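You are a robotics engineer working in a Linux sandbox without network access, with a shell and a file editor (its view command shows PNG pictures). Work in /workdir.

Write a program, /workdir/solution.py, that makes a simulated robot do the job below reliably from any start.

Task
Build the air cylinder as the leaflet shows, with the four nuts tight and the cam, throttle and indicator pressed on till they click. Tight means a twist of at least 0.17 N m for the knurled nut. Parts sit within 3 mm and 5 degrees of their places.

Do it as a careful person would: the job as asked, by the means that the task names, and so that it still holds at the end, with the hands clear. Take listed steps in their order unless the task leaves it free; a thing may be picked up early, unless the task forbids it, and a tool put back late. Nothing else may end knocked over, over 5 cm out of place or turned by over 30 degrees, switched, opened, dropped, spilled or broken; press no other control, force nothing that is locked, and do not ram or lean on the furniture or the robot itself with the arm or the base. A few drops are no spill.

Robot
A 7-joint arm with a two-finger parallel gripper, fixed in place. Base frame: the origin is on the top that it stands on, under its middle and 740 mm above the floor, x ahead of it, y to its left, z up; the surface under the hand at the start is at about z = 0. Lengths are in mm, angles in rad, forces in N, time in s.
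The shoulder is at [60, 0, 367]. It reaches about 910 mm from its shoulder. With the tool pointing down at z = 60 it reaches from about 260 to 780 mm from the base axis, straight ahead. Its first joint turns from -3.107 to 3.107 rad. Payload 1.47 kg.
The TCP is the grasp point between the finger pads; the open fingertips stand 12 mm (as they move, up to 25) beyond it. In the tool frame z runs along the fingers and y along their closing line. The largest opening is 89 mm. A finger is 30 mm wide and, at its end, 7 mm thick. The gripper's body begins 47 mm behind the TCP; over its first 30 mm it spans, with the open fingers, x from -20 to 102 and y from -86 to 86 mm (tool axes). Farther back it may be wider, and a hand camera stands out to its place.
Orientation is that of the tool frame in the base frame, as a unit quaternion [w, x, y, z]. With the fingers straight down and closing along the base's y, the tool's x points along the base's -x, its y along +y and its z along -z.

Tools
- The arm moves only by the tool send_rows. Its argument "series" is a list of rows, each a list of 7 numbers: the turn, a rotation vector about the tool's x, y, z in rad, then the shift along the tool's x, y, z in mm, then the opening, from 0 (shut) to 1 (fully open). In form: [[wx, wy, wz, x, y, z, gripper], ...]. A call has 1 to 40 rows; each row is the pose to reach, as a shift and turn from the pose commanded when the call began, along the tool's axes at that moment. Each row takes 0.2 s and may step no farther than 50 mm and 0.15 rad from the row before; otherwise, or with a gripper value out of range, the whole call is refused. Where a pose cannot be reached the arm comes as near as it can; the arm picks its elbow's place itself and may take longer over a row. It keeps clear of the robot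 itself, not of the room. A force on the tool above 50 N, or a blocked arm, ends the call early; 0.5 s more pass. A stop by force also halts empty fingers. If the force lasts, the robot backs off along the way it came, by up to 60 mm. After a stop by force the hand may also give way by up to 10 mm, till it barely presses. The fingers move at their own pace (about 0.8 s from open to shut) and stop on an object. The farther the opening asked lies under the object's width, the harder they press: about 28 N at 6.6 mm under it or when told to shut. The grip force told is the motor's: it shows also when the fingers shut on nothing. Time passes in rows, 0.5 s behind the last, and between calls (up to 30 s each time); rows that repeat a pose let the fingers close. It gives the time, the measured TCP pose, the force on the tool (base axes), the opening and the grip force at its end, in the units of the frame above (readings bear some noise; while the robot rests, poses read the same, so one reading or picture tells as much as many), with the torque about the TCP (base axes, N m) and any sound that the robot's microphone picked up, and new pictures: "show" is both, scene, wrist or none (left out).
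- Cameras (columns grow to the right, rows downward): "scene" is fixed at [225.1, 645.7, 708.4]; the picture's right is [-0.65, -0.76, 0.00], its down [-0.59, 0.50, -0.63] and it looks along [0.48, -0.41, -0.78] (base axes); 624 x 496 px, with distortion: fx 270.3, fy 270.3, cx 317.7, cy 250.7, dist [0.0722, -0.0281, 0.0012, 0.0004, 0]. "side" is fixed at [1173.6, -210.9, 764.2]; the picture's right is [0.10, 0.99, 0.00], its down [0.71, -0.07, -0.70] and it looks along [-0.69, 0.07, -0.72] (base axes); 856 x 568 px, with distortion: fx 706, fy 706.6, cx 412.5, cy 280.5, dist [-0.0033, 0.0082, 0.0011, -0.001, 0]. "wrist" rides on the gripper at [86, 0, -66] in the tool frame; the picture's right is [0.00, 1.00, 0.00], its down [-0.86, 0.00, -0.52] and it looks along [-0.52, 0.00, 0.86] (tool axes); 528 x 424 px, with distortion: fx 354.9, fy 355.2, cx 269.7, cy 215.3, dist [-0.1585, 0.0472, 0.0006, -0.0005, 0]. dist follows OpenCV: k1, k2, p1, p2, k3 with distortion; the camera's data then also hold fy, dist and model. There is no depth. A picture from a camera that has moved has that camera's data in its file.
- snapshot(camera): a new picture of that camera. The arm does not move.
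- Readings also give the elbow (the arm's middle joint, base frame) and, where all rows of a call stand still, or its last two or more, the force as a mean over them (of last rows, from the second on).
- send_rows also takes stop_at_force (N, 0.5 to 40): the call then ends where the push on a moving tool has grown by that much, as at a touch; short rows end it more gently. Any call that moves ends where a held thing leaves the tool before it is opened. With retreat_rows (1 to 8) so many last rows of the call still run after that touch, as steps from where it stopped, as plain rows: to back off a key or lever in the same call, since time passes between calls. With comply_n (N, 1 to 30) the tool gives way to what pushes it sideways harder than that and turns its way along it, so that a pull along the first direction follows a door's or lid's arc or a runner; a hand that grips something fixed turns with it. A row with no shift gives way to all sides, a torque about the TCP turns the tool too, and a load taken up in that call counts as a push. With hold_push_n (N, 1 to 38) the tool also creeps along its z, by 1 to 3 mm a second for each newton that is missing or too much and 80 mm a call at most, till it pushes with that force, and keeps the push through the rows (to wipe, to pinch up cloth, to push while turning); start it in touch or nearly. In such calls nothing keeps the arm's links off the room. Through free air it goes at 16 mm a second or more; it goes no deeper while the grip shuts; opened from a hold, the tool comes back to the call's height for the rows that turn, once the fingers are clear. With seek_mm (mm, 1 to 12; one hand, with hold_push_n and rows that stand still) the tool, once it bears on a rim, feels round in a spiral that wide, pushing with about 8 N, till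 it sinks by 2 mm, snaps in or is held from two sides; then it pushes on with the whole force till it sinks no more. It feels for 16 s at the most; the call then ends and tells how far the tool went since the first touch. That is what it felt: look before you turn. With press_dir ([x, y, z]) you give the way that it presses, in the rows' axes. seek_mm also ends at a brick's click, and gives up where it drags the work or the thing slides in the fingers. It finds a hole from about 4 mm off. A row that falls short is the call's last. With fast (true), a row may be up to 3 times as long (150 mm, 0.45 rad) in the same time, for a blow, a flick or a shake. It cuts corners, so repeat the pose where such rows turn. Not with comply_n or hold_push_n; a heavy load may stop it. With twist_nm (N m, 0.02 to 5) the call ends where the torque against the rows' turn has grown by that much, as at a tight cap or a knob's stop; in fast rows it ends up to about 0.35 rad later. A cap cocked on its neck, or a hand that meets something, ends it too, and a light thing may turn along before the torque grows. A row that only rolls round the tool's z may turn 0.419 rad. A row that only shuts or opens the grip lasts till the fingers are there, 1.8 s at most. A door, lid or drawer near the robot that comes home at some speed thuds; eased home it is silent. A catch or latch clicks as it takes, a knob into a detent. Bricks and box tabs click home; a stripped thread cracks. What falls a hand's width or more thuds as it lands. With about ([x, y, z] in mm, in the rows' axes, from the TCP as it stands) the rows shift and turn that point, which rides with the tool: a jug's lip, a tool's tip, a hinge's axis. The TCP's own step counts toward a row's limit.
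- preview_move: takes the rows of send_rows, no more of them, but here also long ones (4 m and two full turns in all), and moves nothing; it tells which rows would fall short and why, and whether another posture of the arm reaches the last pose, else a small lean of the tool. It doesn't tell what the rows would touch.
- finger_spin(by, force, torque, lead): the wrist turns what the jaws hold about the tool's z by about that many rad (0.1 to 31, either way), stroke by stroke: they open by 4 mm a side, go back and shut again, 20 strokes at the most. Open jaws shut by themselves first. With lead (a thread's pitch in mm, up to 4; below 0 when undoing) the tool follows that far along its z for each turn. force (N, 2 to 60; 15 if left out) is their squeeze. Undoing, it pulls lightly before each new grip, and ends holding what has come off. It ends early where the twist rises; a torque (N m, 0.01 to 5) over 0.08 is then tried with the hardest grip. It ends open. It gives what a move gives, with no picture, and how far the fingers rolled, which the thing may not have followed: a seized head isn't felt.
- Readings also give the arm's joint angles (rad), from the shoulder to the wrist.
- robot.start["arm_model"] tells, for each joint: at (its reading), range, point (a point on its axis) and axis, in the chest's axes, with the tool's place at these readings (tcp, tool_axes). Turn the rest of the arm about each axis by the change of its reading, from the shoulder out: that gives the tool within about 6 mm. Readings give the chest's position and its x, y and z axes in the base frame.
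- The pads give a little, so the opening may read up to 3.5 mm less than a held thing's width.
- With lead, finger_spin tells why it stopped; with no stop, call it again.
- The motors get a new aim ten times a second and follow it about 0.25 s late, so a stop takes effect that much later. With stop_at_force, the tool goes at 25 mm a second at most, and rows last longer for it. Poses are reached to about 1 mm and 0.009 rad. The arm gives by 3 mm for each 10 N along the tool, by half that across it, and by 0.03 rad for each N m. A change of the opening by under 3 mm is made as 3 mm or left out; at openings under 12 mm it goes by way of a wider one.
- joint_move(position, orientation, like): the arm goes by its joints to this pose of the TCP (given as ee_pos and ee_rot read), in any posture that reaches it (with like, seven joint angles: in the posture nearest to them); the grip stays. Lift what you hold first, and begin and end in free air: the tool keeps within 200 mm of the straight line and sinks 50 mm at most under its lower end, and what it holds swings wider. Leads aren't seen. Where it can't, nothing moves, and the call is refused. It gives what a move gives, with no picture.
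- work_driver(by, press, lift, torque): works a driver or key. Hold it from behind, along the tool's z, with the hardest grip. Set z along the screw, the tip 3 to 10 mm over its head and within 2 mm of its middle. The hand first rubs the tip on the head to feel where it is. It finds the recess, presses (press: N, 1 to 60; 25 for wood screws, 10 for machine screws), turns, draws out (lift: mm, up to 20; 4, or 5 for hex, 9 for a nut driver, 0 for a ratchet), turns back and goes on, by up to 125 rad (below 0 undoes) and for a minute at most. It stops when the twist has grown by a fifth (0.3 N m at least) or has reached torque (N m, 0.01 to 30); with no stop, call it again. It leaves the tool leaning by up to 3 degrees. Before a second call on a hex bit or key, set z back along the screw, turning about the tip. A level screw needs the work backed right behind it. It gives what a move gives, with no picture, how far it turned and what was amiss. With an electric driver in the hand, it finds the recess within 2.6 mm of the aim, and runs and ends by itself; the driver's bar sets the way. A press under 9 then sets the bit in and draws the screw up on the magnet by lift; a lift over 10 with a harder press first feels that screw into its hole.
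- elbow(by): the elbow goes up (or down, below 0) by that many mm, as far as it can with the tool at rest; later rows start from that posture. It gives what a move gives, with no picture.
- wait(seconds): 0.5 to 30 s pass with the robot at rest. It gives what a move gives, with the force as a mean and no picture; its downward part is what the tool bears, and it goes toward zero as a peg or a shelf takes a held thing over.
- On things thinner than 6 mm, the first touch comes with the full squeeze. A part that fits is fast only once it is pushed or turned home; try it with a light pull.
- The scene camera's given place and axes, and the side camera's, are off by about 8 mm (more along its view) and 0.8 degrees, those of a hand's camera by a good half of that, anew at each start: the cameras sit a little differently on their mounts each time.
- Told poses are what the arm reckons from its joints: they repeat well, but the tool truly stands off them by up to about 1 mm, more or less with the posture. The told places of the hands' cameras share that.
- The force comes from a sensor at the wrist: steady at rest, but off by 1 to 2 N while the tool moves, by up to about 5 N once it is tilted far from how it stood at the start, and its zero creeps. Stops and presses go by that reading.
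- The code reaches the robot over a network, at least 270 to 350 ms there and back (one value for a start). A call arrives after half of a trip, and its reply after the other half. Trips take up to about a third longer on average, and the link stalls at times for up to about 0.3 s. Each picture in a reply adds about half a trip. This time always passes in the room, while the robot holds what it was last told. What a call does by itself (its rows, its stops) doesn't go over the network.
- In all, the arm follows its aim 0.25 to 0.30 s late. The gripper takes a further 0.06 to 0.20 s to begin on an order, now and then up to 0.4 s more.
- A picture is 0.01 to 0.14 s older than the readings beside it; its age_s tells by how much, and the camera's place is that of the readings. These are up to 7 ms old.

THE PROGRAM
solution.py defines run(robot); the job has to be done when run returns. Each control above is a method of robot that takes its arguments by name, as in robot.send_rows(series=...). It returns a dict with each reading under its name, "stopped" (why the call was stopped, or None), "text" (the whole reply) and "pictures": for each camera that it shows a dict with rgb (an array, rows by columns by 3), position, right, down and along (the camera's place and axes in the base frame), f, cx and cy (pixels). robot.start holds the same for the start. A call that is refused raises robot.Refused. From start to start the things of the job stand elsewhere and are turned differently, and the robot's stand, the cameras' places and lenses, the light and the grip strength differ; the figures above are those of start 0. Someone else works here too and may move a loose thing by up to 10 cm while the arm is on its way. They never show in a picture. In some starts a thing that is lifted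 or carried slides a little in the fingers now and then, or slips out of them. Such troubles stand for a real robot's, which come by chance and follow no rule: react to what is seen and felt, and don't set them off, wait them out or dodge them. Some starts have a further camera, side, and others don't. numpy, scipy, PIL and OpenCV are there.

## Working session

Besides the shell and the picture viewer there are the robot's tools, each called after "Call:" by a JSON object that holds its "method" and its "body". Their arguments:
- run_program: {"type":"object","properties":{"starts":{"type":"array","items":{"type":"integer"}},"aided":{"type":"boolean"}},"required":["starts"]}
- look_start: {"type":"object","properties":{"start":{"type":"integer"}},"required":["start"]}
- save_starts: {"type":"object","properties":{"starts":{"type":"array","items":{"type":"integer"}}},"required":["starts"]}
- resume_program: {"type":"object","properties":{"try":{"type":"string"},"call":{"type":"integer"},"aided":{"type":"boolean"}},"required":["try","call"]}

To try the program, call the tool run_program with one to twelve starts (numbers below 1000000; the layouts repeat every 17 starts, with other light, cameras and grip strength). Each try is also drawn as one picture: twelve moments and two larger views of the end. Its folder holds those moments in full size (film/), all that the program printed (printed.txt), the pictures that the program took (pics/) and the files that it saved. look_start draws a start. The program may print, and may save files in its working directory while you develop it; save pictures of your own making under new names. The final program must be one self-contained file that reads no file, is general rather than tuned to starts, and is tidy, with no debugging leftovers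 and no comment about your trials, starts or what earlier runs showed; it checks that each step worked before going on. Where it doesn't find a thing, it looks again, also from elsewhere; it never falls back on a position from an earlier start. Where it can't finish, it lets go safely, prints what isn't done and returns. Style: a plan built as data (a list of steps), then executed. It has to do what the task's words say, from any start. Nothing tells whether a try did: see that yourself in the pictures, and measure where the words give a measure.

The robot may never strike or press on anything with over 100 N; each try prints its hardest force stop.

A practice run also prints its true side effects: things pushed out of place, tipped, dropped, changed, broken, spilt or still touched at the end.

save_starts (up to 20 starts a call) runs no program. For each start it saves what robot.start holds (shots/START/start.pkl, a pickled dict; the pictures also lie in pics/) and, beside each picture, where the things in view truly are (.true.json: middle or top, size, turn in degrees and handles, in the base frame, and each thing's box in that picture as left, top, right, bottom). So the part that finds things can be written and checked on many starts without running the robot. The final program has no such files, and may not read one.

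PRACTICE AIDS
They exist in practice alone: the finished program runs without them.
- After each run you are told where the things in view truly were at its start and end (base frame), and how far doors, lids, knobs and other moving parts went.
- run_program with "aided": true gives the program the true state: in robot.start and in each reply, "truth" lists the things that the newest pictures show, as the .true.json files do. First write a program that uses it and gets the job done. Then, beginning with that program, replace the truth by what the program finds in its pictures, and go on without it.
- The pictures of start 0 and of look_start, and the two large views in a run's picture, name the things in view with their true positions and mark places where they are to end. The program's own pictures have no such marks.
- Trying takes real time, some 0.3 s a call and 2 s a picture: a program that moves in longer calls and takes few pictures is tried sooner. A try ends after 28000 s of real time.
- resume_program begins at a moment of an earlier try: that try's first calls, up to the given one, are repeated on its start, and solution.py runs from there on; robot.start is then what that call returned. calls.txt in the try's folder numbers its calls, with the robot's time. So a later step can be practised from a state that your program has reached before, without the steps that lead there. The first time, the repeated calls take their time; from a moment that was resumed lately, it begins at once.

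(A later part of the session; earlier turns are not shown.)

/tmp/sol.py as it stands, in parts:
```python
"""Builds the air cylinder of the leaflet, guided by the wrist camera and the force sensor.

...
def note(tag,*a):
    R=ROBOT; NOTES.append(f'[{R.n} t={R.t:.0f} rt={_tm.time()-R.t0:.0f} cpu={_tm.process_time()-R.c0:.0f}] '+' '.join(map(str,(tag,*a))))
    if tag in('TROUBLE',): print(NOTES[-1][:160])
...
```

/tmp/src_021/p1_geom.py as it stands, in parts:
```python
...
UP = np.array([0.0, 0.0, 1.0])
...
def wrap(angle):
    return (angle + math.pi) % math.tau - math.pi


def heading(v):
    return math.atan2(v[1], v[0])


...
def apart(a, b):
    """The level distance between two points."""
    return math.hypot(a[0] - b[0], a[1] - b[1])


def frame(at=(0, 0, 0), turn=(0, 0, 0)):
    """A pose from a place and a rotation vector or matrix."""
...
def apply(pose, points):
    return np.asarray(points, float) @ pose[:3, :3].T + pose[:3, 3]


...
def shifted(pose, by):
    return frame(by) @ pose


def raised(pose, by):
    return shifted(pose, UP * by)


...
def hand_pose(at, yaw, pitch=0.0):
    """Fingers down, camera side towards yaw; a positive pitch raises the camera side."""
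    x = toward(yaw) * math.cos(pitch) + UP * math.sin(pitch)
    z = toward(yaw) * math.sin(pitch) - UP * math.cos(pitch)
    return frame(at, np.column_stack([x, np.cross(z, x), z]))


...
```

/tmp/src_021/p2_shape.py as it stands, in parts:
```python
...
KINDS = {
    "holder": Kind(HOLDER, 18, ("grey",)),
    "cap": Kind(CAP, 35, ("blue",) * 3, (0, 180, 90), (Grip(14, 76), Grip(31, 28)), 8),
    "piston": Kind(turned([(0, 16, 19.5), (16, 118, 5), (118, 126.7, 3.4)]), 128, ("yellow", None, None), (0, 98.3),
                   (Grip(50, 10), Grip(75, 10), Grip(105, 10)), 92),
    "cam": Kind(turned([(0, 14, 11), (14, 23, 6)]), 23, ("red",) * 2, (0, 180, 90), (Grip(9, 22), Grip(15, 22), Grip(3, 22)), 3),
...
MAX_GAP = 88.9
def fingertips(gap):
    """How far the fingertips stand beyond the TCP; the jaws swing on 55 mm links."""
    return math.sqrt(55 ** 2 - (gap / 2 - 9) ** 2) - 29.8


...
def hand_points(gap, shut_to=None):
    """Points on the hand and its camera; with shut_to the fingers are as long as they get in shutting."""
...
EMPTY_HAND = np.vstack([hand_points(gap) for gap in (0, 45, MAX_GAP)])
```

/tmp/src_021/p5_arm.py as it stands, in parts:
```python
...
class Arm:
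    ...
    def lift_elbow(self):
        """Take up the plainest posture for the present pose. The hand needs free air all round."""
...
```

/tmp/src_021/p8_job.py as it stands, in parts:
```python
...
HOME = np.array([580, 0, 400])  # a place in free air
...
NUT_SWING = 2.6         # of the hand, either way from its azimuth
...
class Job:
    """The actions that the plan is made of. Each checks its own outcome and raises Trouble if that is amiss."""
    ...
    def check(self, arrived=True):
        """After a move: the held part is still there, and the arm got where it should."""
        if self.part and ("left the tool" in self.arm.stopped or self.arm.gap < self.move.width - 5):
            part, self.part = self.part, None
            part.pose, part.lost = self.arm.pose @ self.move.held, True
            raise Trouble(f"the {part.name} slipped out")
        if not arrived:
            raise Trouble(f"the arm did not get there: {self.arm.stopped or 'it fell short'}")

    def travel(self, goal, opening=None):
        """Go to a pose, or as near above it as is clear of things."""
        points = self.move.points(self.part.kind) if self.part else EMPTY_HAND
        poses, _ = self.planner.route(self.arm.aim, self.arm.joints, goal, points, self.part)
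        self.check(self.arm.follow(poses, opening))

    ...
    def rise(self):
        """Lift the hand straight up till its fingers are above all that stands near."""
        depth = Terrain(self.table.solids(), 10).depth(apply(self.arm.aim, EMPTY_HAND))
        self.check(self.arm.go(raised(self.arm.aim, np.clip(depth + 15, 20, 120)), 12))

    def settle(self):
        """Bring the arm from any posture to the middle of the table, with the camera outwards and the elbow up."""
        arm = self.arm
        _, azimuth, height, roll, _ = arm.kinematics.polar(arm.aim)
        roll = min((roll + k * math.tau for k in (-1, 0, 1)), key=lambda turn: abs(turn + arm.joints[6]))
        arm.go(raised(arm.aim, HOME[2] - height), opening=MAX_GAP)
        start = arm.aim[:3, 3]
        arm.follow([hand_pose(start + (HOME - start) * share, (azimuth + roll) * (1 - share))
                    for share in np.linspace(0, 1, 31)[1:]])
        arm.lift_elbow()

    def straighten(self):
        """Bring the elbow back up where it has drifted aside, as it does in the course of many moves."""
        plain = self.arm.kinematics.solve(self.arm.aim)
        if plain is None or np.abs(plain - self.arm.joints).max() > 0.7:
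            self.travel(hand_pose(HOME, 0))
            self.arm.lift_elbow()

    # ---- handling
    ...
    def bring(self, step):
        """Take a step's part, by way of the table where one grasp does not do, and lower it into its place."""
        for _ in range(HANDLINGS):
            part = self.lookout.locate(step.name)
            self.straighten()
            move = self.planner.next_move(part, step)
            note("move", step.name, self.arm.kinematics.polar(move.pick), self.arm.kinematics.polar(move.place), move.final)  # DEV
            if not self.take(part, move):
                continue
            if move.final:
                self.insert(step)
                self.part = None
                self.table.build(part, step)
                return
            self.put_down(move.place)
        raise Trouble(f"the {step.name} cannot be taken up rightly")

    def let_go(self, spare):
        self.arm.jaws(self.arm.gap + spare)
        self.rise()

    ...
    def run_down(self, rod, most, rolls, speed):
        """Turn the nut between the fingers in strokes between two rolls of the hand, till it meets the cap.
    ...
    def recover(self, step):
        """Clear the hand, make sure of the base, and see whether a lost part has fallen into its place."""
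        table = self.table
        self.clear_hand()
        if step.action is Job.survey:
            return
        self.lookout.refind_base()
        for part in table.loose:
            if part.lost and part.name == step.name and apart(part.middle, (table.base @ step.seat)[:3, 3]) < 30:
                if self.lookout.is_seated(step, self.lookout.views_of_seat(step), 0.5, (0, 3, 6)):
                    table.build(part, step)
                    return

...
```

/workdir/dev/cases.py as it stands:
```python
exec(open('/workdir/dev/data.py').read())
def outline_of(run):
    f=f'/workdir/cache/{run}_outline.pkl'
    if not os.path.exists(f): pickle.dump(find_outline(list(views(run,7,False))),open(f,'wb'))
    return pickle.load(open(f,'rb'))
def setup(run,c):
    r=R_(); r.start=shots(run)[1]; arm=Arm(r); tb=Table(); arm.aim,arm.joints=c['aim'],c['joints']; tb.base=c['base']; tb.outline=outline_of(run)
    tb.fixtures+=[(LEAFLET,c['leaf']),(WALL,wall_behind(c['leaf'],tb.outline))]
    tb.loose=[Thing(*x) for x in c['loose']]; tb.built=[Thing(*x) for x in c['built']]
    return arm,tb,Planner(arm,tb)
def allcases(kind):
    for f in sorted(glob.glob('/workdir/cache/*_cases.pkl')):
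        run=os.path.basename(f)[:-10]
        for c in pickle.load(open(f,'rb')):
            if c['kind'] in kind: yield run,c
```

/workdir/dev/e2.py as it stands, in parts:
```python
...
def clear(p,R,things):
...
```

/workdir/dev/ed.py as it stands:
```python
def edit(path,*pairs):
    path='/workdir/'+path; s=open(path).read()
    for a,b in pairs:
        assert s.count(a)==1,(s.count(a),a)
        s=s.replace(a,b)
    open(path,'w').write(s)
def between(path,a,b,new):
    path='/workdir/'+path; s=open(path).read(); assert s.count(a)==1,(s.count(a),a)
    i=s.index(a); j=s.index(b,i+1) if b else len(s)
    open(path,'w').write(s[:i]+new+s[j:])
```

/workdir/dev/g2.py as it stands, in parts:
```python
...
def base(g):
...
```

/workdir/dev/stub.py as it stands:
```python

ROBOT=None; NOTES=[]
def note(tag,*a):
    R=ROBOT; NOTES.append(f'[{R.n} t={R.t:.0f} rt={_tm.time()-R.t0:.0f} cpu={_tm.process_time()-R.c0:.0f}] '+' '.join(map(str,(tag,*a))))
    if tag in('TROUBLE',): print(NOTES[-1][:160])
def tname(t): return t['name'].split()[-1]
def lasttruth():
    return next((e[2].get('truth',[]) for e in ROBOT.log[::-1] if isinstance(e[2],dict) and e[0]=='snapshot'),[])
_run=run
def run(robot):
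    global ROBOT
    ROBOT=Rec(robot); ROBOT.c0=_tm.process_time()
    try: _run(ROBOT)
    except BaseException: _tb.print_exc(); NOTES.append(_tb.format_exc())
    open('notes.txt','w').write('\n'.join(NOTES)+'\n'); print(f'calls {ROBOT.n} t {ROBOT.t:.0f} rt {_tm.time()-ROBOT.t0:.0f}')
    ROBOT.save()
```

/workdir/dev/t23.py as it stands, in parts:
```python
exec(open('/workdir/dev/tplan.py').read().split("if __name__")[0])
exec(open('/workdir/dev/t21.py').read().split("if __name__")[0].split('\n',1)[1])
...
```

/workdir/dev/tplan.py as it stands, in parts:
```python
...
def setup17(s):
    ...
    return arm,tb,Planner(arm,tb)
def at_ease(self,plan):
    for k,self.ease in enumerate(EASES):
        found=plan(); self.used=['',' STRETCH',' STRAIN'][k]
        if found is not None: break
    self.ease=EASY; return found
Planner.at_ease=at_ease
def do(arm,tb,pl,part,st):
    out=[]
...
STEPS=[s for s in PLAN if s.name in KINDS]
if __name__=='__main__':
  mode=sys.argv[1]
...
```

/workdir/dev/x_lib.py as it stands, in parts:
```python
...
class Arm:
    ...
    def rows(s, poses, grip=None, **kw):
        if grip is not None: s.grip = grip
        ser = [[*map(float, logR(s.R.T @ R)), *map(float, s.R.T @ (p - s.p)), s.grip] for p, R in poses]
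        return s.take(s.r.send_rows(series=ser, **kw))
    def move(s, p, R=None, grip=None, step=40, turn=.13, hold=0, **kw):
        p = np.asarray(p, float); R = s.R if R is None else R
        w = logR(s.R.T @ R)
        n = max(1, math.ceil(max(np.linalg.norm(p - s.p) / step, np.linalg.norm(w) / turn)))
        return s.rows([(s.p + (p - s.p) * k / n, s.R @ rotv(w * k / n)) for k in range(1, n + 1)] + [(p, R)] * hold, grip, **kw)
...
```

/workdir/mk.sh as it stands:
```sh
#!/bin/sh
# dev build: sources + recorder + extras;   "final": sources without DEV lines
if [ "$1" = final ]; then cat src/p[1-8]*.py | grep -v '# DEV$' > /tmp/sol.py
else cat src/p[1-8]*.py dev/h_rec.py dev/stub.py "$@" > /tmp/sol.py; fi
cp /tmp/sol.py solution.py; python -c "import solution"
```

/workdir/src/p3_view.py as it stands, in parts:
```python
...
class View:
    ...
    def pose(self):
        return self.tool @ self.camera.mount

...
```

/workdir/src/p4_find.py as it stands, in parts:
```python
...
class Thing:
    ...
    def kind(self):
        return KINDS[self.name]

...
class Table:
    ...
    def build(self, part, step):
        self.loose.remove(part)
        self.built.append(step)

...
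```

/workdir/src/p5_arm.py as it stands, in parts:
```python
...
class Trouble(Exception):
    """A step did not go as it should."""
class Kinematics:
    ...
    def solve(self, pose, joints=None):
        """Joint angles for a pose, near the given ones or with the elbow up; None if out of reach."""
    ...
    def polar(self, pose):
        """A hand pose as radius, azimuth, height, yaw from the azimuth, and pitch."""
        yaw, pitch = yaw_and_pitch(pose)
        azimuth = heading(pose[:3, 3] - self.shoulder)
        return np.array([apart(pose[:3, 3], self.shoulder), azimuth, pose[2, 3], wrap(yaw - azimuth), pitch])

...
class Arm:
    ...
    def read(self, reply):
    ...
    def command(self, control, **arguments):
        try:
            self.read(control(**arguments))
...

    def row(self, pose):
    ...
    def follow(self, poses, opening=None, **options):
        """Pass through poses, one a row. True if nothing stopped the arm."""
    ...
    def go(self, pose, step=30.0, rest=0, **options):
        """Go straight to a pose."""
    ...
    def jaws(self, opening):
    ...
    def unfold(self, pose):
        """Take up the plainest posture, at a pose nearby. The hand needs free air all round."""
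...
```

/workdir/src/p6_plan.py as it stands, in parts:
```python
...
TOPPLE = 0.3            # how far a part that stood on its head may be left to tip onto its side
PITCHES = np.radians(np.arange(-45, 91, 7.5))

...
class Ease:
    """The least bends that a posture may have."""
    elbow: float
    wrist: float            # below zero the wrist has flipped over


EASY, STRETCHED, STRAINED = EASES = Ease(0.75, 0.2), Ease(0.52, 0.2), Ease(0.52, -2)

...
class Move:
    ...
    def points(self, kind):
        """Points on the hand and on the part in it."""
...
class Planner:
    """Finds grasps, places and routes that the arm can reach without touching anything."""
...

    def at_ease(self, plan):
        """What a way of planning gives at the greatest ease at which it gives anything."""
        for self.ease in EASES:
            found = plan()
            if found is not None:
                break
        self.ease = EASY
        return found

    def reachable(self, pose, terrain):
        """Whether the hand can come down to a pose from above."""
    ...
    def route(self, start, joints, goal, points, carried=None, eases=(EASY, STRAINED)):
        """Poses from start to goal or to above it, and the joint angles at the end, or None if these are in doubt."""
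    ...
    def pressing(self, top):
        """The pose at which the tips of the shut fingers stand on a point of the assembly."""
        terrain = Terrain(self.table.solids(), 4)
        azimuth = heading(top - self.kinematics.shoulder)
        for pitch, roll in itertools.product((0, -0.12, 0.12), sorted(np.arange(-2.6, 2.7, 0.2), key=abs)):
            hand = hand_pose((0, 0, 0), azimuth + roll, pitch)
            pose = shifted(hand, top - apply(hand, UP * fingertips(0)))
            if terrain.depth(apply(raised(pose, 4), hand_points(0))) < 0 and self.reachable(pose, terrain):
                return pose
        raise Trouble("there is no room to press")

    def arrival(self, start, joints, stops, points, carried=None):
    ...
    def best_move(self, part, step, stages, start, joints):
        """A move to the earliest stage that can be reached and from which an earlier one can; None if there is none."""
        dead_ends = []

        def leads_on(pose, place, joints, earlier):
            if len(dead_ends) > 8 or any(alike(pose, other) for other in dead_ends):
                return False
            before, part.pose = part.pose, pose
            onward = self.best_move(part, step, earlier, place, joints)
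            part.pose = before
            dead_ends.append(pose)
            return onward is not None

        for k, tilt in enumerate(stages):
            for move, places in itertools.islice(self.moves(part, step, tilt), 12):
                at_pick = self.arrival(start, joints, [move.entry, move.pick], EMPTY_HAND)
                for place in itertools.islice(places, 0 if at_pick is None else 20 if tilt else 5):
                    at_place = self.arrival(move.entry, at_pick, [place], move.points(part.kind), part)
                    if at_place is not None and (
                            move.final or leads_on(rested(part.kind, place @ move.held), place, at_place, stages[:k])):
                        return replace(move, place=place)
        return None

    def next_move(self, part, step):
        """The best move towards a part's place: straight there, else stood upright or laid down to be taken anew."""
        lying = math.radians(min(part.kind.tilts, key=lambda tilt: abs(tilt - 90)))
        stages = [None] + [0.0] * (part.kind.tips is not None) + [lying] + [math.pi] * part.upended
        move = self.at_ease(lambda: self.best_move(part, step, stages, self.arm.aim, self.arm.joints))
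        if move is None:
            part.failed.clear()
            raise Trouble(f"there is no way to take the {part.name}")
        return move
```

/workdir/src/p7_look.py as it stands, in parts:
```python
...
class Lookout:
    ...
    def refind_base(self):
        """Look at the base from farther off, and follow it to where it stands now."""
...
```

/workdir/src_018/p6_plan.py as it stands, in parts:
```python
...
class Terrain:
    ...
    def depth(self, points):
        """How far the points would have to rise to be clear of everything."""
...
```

```bash
cd /workdir && cat > /tmp/e.py <<'EOF'
from ed import *
edit('src/p6_plan.py',('Ease(0.75, 0.2), Ease(0.52, 0.2), Ease(0.52, -2)','Ease(0.75, -0.55), Ease(0.52, -0.55), Ease(0.52, -2)'),
('# below zero the wrist has flipped over','# well below zero the wrist has flipped over'))
EOF
PYTHONPATH=dev python /tmp/e.py; (python dev/tplan.py plain 0 1 2 3 4 5 6 7 8 > /tmp/a.txt 2>&1 &  python dev/tplan.py plain 9 10 11 12 13 14 15 16 > /tmp/b.txt 2>&1; wait); cat /tmp/a.txt /tmp/b.txt | grep -E "^---|STR|FAIL|throttle|indicator"| cut -c1-220
```

```text
--- 0
   throttle  [r390 psi2.7 p60 w17 e0 -> r593 psi1.3 p-30 0.2s]
   indicator  [r341 psi1.7 p60 w16 e0 -> r551 psi1.3 p-30 0.1s]
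--- 1
   throttle  [r354 psi1.4 p60 w17 e0 -> r593 psi1.0 p-30 0.1s]
--- 2
   indicator  [r273 psi-0.2 p-8 w16 e0 -> r373 psi-0.5 p-7 1.4s] [r374 psi2.6 p0 w16 e0 -> r434 psi-1.3 p90 0.4s]
--- 3
   throttle  [r181 psi-1.1 p-23 w17 e0 -> r406 psi-0.5 p-23 1.4s] [r406 psi2.6 p0 w17 e0 -> r364 psi-2.2 p90 0.5s]
   indicator  [r344 psi-2.2 p60 w16 e0 -> r306 psi1.7 p-30 0.1s]
--- 4
   throttle  [r202 psi-1.4 p-30 w17 e0 -> r408 psi0.0 p-30 STRAIN 16.8s] [r406 psi0.0 p0 w17 e0 -> r413 psi-2.5 p0 2.3s] [r424 psi-2.5 p60 w17 e0 -> r368 psi2.6 p-30 0.1s]
   indicator  [r285 psi0.0 p0 w16 e0 -> r415 psi-2.5 p0 1.9s] [r426 psi-2.5 p60 w16 e0 -> r369 psi-2.5 p-30 0.1s]
--- 5
   throttle  [r291 psi-1.3 p-15 w17 e0 -> r506 psi-2.0 p75 0.3s]
   indicator  [r102 psi-0.4 p-30 w16 e50 -> r376 psi0.5 p-30 1.0s] [r375 psi-2.6 p-23 w16 e0 -> r506 psi-2.1 p67 0.4s]
--- 6
   throttle  [r291 psi-2.4 p-15 w17 e0 -> r450 psi1.8 p75 0.5s]
--- 7
   indicator  [r280 psi-1.7 p53 w16 e0 -> r409 psi1.4 p-38 0.1s]
--- 8
   throttle  [r269 psi-0.5 p0 w17 e0 -> r376 psi-0.5 p0 1.0s] [r376 psi2.6 p0 w17 e0 -> r440 psi-1.3 p90 0.4s]
   indicator  [r298 psi2.6 p-7 w16 e0 -> r397 psi-1.4 p83 0.4s]
--- 9
   throttle  [r350 psi1.3 p38 w17 e0 -> r556 psi1.1 p-52 0.1s]
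   indicator  [r507 psi-0.1 p0 w16 e0 -> r494 psi-0.5 p0 1.6s] [r496 psi2.6 p-7 w16 e0 -> r526 psi-1.8 p83 0.5s]
--- 10
   throttle  [r459 psi-0.1 p0 w17 e0 -> r468 psi-1.0 p0 1.2s] [r461 psi-1.0 p60 w17 e0 -> r355 psi-2.0 p-30 0.1s]
   indicator  FAIL at [ 168. -234.    8.] r275 tilt 1.57 (19.1s)
--- 11
   throttle  [r402 psi1.1 p38 w17 e0 -> r581 psi-1.6 p-52 0.2s]
   indicator  [r450 psi0.9 p45 w16 e0 -> r625 psi-1.6 p-45 0.1s]
--- 12
   throttle  [r448 psi-1.5 p0 w17 e0 -> r444 psi-0.5 p0 0.8s] [r455 psi2.7 p60 w17 e0 -> r314 psi-2.5 p-30 0.2s]
   indicator  [r375 psi0.4 p0 w16 e0 -> r386 psi-0.5 p0 1.2s] [r398 psi2.7 p60 w16 e0 -> r325 psi-2.1 p-30 0.3s]
--- 13
   throttle  [r347 psi-1.4 p0 w17 e0 -> r384 psi0.5 p0 0.6s] [r395 psi-2.7 p60 w17 e0 -> r430 psi-1.9 p-30 0.2s]
   indicator  [r349 psi0.2 p0 w16 e0 -> r377 psi-1.0 p0 1.2s] [r374 psi-1.0 p38 w16 e0 -> r461 psi-2.4 p-52 0.1s]
--- 14
   piston  [r863 psi0.0 p52 w10 e0 -> r671 psi-0.5 p52 STRETCH 14.2s] [r680 psi0.0 p0 w10 e0 -> r501 psi-0.2 p0 0.0s]
   throttle  [r406 psi0.1 p0 w17 e0 -> r406 psi0.5 p0 1.0s] [r406 psi-2.6 p0 w17 e0 -> r527 psi-1.1 p90 0.3s]
   indicator  [r257 psi-0.9 p0 w16 e0 -> r374 psi-0.5 p0 1.4s] [r374 psi2.6 p0 w16 e0 -> r495 psi-1.6 p90 0.8s]
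--- 15
--- 16
   throttle  [r373 psi-1.6 p53 w17 e0 -> r586 psi-0.9 p-38 0.2s]
   indicator  [r302 psi-1.5 p0 w16 e0 -> r380 psi-1.5 p0 2.1s] [r379 psi-1.6 p60 w16 e0 -> r594 psi-0.7 p-30 0.2s]
```

```bash
cd /workdir && cat > /tmp/t.py <<'EOF'
import sys; sys.argv=['x']
src=open('/workdir/dev/tplan.py').read().replace("__name__=='__main__'","False"); exec(src)
arm,tb,pl=setup17(10)
for st in STEPS:
    part=min((t for t in tb.loose if t.name==st.name),key=lambda t:apart(t.middle,tb.base[:3,3]))
    if st.name=='indicator':
        old=Planner.best_move
        def bm(self,part,step,stages,start,joints):
            t0=time.time(); r=old(self,part,step,stages,start,joints); k=self.kinematics.polar(frame(part.middle))
            print(self.ease,len(stages),k[:2],round(wrap(heading(part.pose[:3,2])-k[1]),2),r is not None,round(time.time()-t0,1),joints); return r
        Planner.best_move=bm
    out=do(arm,tb,pl,part,st); tb.build(part,st)
print(out)
EOF
python /tmp/t.py
```

```text
Ease(elbow=0.75, wrist=-0.55) 1 [380.    -0.48] -3.14 False 0.2 [-0.84  0.5   0.23  2.51 -0.67  0.18  0.51]
Ease(elbow=0.75, wrist=-0.55) 1 [380.    -0.48] 2.64 False 0.3 [-0.78  0.49  0.2   2.52 -0.59  0.17  0.96]
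Ease(elbow=0.75, wrist=-0.55) 1 [380.    -0.48] -2.64 False 0.3 [-0.88  0.51  0.26  2.5  -0.71  0.19  0.03]
Ease(elbow=0.75, wrist=-0.55) 1 [380.    -0.48] -2.14 False 0.1 [-0.92  0.52  0.29  2.49 -0.75  0.21 -0.45]
Ease(elbow=0.75, wrist=-0.55) 1 [380.    -0.48] -1.64 False 0.1 [-0.96  0.53  0.33  2.48 -0.79  0.23 -0.92]
Ease(elbow=0.75, wrist=-0.55) 1 [380.    -0.48] -1.14 False 0.1 [-0.99  0.54  0.36  2.46 -0.82  0.25 -1.4 ]
Ease(elbow=0.75, wrist=-0.55) 1 [380.    -0.48] 0.64 False 0.4 [-0.63  0.49  0.1   2.5  -0.3   0.16  2.74]
Ease(elbow=0.75, wrist=-0.55) 1 [380.    -0.48] -0.64 False 0.1 [-1.06  0.56  0.42  2.44 -0.9   0.28 -1.84]
Ease(elbow=0.75, wrist=-0.55) 1 [530.   -0.9] -3.14 False 0.1 [-1.17  0.75  0.26  1.97 -0.39  0.47  0.27]
Ease(elbow=0.75, wrist=-0.55) 2 [257.68  -1.14] 2.55 False 5.6 [-1.33  0.07  0.2   2.68  1.17  0.53  0.8 ]
Ease(elbow=0.52, wrist=-0.55) 1 [380.    -0.48] -3.14 False 0.3 [-0.84  0.5   0.23  2.51 -0.67  0.18  0.51]
Ease(elbow=0.52, wrist=-0.55) 1 [380.    -0.48] 2.64 False 0.3 [-0.78  0.49  0.2   2.52 -0.59  0.17  0.96]
Ease(elbow=0.52, wrist=-0.55) 1 [380.    -0.48] -2.64 False 0.3 [-0.88  0.51  0.26  2.5  -0.71  0.19  0.03]
Ease(elbow=0.52, wrist=-0.55) 1 [380.    -0.48] -2.14 False 0.2 [-0.92  0.52  0.29  2.49 -0.75  0.21 -0.45]
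Ease(elbow=0.52, wrist=-0.55) 1 [380.    -0.48] -1.64 False 0.1 [-0.96  0.53  0.33  2.48 -0.79  0.23 -0.92]
Ease(elbow=0.52, wrist=-0.55) 1 [380.    -0.48] -1.14 False 0.1 [-0.99  0.54  0.36  2.46 -0.82  0.25 -1.4 ]
Ease(elbow=0.52, wrist=-0.55) 1 [380.    -0.48] 0.64 False 0.4 [-0.63  0.49  0.1   2.5  -0.3   0.16  2.74]
Ease(elbow=0.52, wrist=-0.55) 1 [380.    -0.48] -0.64 False 0.1 [-1.06  0.56  0.42  2.44 -0.9   0.28 -1.84]
Ease(elbow=0.52, wrist=-0.55) 1 [530.   -0.9] -3.14 False 0.1 [-1.17  0.75  0.26  1.97 -0.39  0.47  0.27]
Ease(elbow=0.52, wrist=-0.55) 2 [257.68  -1.14] 2.55 False 5.7 [-1.33  0.07  0.2   2.68  1.17  0.53  0.8 ]
Ease(elbow=0.52, wrist=-2) 1 [380.    -0.48] -3.14 False 0.5 [-0.84  0.5   0.23  2.51 -0.67  0.18  0.51]
Ease(elbow=0.52, wrist=-2) 1 [380.    -0.48] 2.64 False 0.3 [-0.78  0.49  0.2   2.52 -0.59  0.17  0.96]
Ease(elbow=0.52, wrist=-2) 1 [380.    -0.48] -2.64 False 0.3 [-0.88  0.51  0.26  2.5  -0.71  0.19  0.03]
Ease(elbow=0.52, wrist=-2) 1 [380.    -0.48] -2.14 False 0.1 [-0.92  0.52  0.29  2.49 -0.75  0.21 -0.45]
Ease(elbow=0.52, wrist=-2) 1 [380.    -0.48] -1.64 False 0.1 [-0.96  0.53  0.33  2.48 -0.79  0.23 -0.92]
Ease(elbow=0.52, wrist=-2) 1 [380.    -0.48] -1.14 False 0.1 [-0.99  0.54  0.36  2.46 -0.82  0.25 -1.4 ]
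Ease(elbow=0.52, wrist=-2) 1 [380.    -0.48] 0.64 False 0.4 [-0.63  0.49  0.1   2.5  -0.3   0.16  2.74]
Ease(elbow=0.52, wrist=-2) 1 [380.    -0.48] -0.64 False 0.1 [-1.06  0.56  0.42  2.44 -0.9   0.28 -1.84]
Ease(elbow=0.52, wrist=-2) 1 [530.   -0.9] -3.14 False 0.1 [-1.17  0.75  0.26  1.97 -0.39  0.47  0.27]
Ease(elbow=0.52, wrist=-2) 2 [257.68  -1.14] 2.55 False 6.0 [-1.33  0.07  0.2   2.68  1.17  0.53  0.8 ]
['FAIL at [ 168. -234.    8.] r275 tilt 1.57 (17.3s)']
```

```bash
cd /workdir && cat > /tmp/e.py <<'EOF'
from ed import *
edit('src/p6_plan.py',('len(dead_ends) > 8 or','len(dead_ends) > MAX_DEAD_ENDS or'),('20 if tilt else 5','40 if tilt else 5'),
('PITCHES = np','MAX_DEAD_ENDS = 60      # resting poses that are tried and lead nowhere\nPITCHES = np'))
edit('src/p8_job.py',
('''        if not arrived:
            raise''','''        if not arrived or "blocked" in self.arm.stopped:
            raise'''),
('''        self.check(self.arm.go(raised(self.arm.aim, np.clip(depth + 15, 20, 120)), 12))
''','''        self.arm.go(raised(self.arm.aim, np.clip(depth + 15, 20, 120)), 12)
        self.check(not self.arm.stopped)
'''),
('''        arm.lift_elbow()

''','''        arm.unfold(hand_pose(HOME, 0))

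'''),
('''        plain = self.arm.kinematics.solve(self.arm.aim)
        if plain is None or np.abs(plain - self.arm.joints).max() > 0.7:
            self.travel(hand_pose(HOME, 0))
            self.arm.lift_elbow()
''','''        arm, home = self.arm, hand_pose(HOME, 0)
        plain = arm.kinematics.solve(arm.aim)
        if plain is None or np.abs(plain - arm.joints).max() > 0.7:
            arm.follow(self.planner.route(arm.aim, arm.joints, home, EMPTY_HAND)[0])
            self.check(not arm.stopped and arm.pose[2, 3] > HOME[2] - 120)
            arm.unfold(home)
'''),
('''                part.failed.clear()
''',''),
('''            return
        self.lookout.refind_base()''','''            return
        self.straighten()
        self.lookout.refind_base()'''))
edit('src/p6_plan.py',
('''        for pitch, roll in itertools.product((0, -0.12, 0.12), sorted(np.arange(-2.6, 2.7, 0.2), key=abs)):
            hand = hand_pose((0, 0, 0), azimuth + roll, pitch)
            pose = shifted(hand, top - apply(hand, UP * fingertips(0)))
            if terrain.depth(apply(raised(pose, 4), hand_points(0))) < 0 and self.reachable(pose, terrain):
                return pose
        raise Trouble("there is no room to press")
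''','''        hands = [hand_pose((0, 0, 0), azimuth + roll, pitch)
                 for pitch in (0, -0.12, 0.12) for roll in sorted(np.arange(-2.6, 2.7, 0.2), key=abs)]
        poses = [shifted(hand, top - apply(hand, UP * fingertips(0))) for hand in hands]
        poses = [pose for pose in poses if terrain.depth(apply(raised(pose, 4), hand_points(0))) < 0]
        return self.at_ease(lambda: next((pose for pose in poses if self.reachable(pose, terrain)), None), "no room to press")
'''),
('''    def at_ease(self, plan):
        """What a way of planning gives at the greatest ease at which it gives anything."""
        for self.ease in EASES:
            found = plan()
            if found is not None:
                break
        self.ease = EASY
        return found
''','''    def at_ease(self, plan, lack):
        """What a way of planning gives at the greatest ease at which it gives anything."""
        for ease in EASES:
            self.ease = ease
            found = plan()
            self.ease = EASY
            if found is not None:
                note("ease", ease) if ease is not EASY else None  # DEV
                return found
        raise Trouble(f"there is {lack}")
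'''),
('''        move = self.at_ease(lambda: self.best_move(part, step, stages, self.arm.aim, self.arm.joints))
        if move is None:
            part.failed.clear()
            raise Trouble(f"there is no way to take the {part.name}")
        return move
''','''        try:
            return self.at_ease(lambda: self.best_move(part, step, stages, self.arm.aim, self.arm.joints),
                                f"no way to take the {part.name}")
        except Trouble:
            part.failed.clear()
            part.lost = True
            raise
'''))
s=open('/workdir/dev/tplan.py').read()
s=s.replace("def at_ease(self,plan):","def at_ease(self,plan,lack):").replace("self.ease=EASY; return found","self.ease=EASY\n    if found is None: raise Trouble(lack)\n    return found").replace("        tb.build(part,st)","        part.lost=False; tb.build(part,st)")
open('/workdir/dev/tplan.py','w').write(s)
EOF
PYTHONPATH=dev python /tmp/e.py; (timeout 550 python dev/tplan.py moved 0 1 2 3 4 5 6 7 8 > /tmp/a.txt 2>&1 &  timeout 550 python dev/tplan.py moved 9 10 11 12 13 14 15 16 > /tmp/b.txt 2>&1; wait); cat /tmp/a.txt /tmp/b.txt | grep -E "^---|STR|FAIL|Err"| cut -c1-220; python dev/tplan.py plain 10 | tail -2
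```

```text
--- 0
--- 1
--- 2
--- 3
--- 4
--- 5
--- 6
--- 7
--- 8
--- 9
--- 10
--- 11
--- 12
--- 13
--- 14
--- 15
--- 16
   throttle  [r459 psi-0.1 p0 w17 e0 -> r468 psi-1.0 p0 1.1s] [r461 psi-1.0 p60 w17 e0 -> r355 psi-2.0 p-30 0.1s]
   indicator  [r252 psi-0.6 p0 w16 e0 -> r527 psi1.0 p0 2.9s] [r524 psi1.0 p38 w16 e0 -> r384 psi-2.5 p-52 0.1s]
```

```bash
cd /workdir && cat > dev/x_drop.py <<'EOF'
# practice only: lets parts go on the way, to exercise the recovery
LIMIT_S, LIMIT_CALLS = 3300, 1800
TRIES = 3
PLAN = [replace(s, turn=min(s.turn, 0), needed=s.name in ('table','barrel','piston','cap')) for s in PLAN if s.name not in ('nuts','cylinder')]
_rng = None; _dropped = set(); _cur = [None]
_travel = Job.travel
def travel(self, goal, opening=None):
    global _rng
    _rng = _rng or np.random.default_rng(int(abs(self.table.base[0, 3]) * 1000))
    if self.part and id(self.part) not in _dropped:
        _dropped.add(id(self.part)); NOTES.append('')
        if _rng.random() < (0.35 if self.part.name in ('barrel','piston','cap') else 1):
            arm = self.arm; poses, _ = self.planner.route(arm.aim, arm.joints, goal, self.move.points(self.part.kind), self.part)
            k = int(_rng.integers(0, max(min(len(poses) - 3, 14), 1))); poses = poses[:k + 5]; rows = [arm.row(p) for p in poses]
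            for r in rows[k:]: r[6] = min((self.move.width + 14) / MAX_GAP, 1)
            arm.command(arm.robot.send_rows, series=rows); arm.aim = arm.pose; arm.jaws(0)
            note('DROP', self.part.name, arm.pose[:3, 3], k, len(poses))
            arm.stopped = 'the held thing left the tool'; self.check()
    _travel(self, goal, opening)
Job.travel = travel
def screw_on(self, step):
    if step not in self.table.built: self.bring(step)
    self.run_down(step.at, 10, (NUT_SWING, -NUT_SWING), 0.4); self.let_go(5)
PLAN = [replace(s, action=screw_on, home=118) if s.name == 'nut' else s for s in PLAN]
_perform = Job.perform
def perform(self, step):
    trouble = _perform(self, step)
    if trouble and step.name in KINDS:
        part = min((t for t in self.table.loose if t.name == step.name), key=lambda t: id(t) not in _dropped, default=None)
        if part and part.lost: self.table.loose.remove(part)
        elif part: self.table.loose.remove(part); self.table.fixtures.append((part.kind.shape, part.pose))
    return trouble
Job.perform = perform
EOF
./mk.sh dev/x_drop.py; grep -l blocked runs/02[01]*/notes.txt
```

```text
runs/021_start165/notes.txt
```

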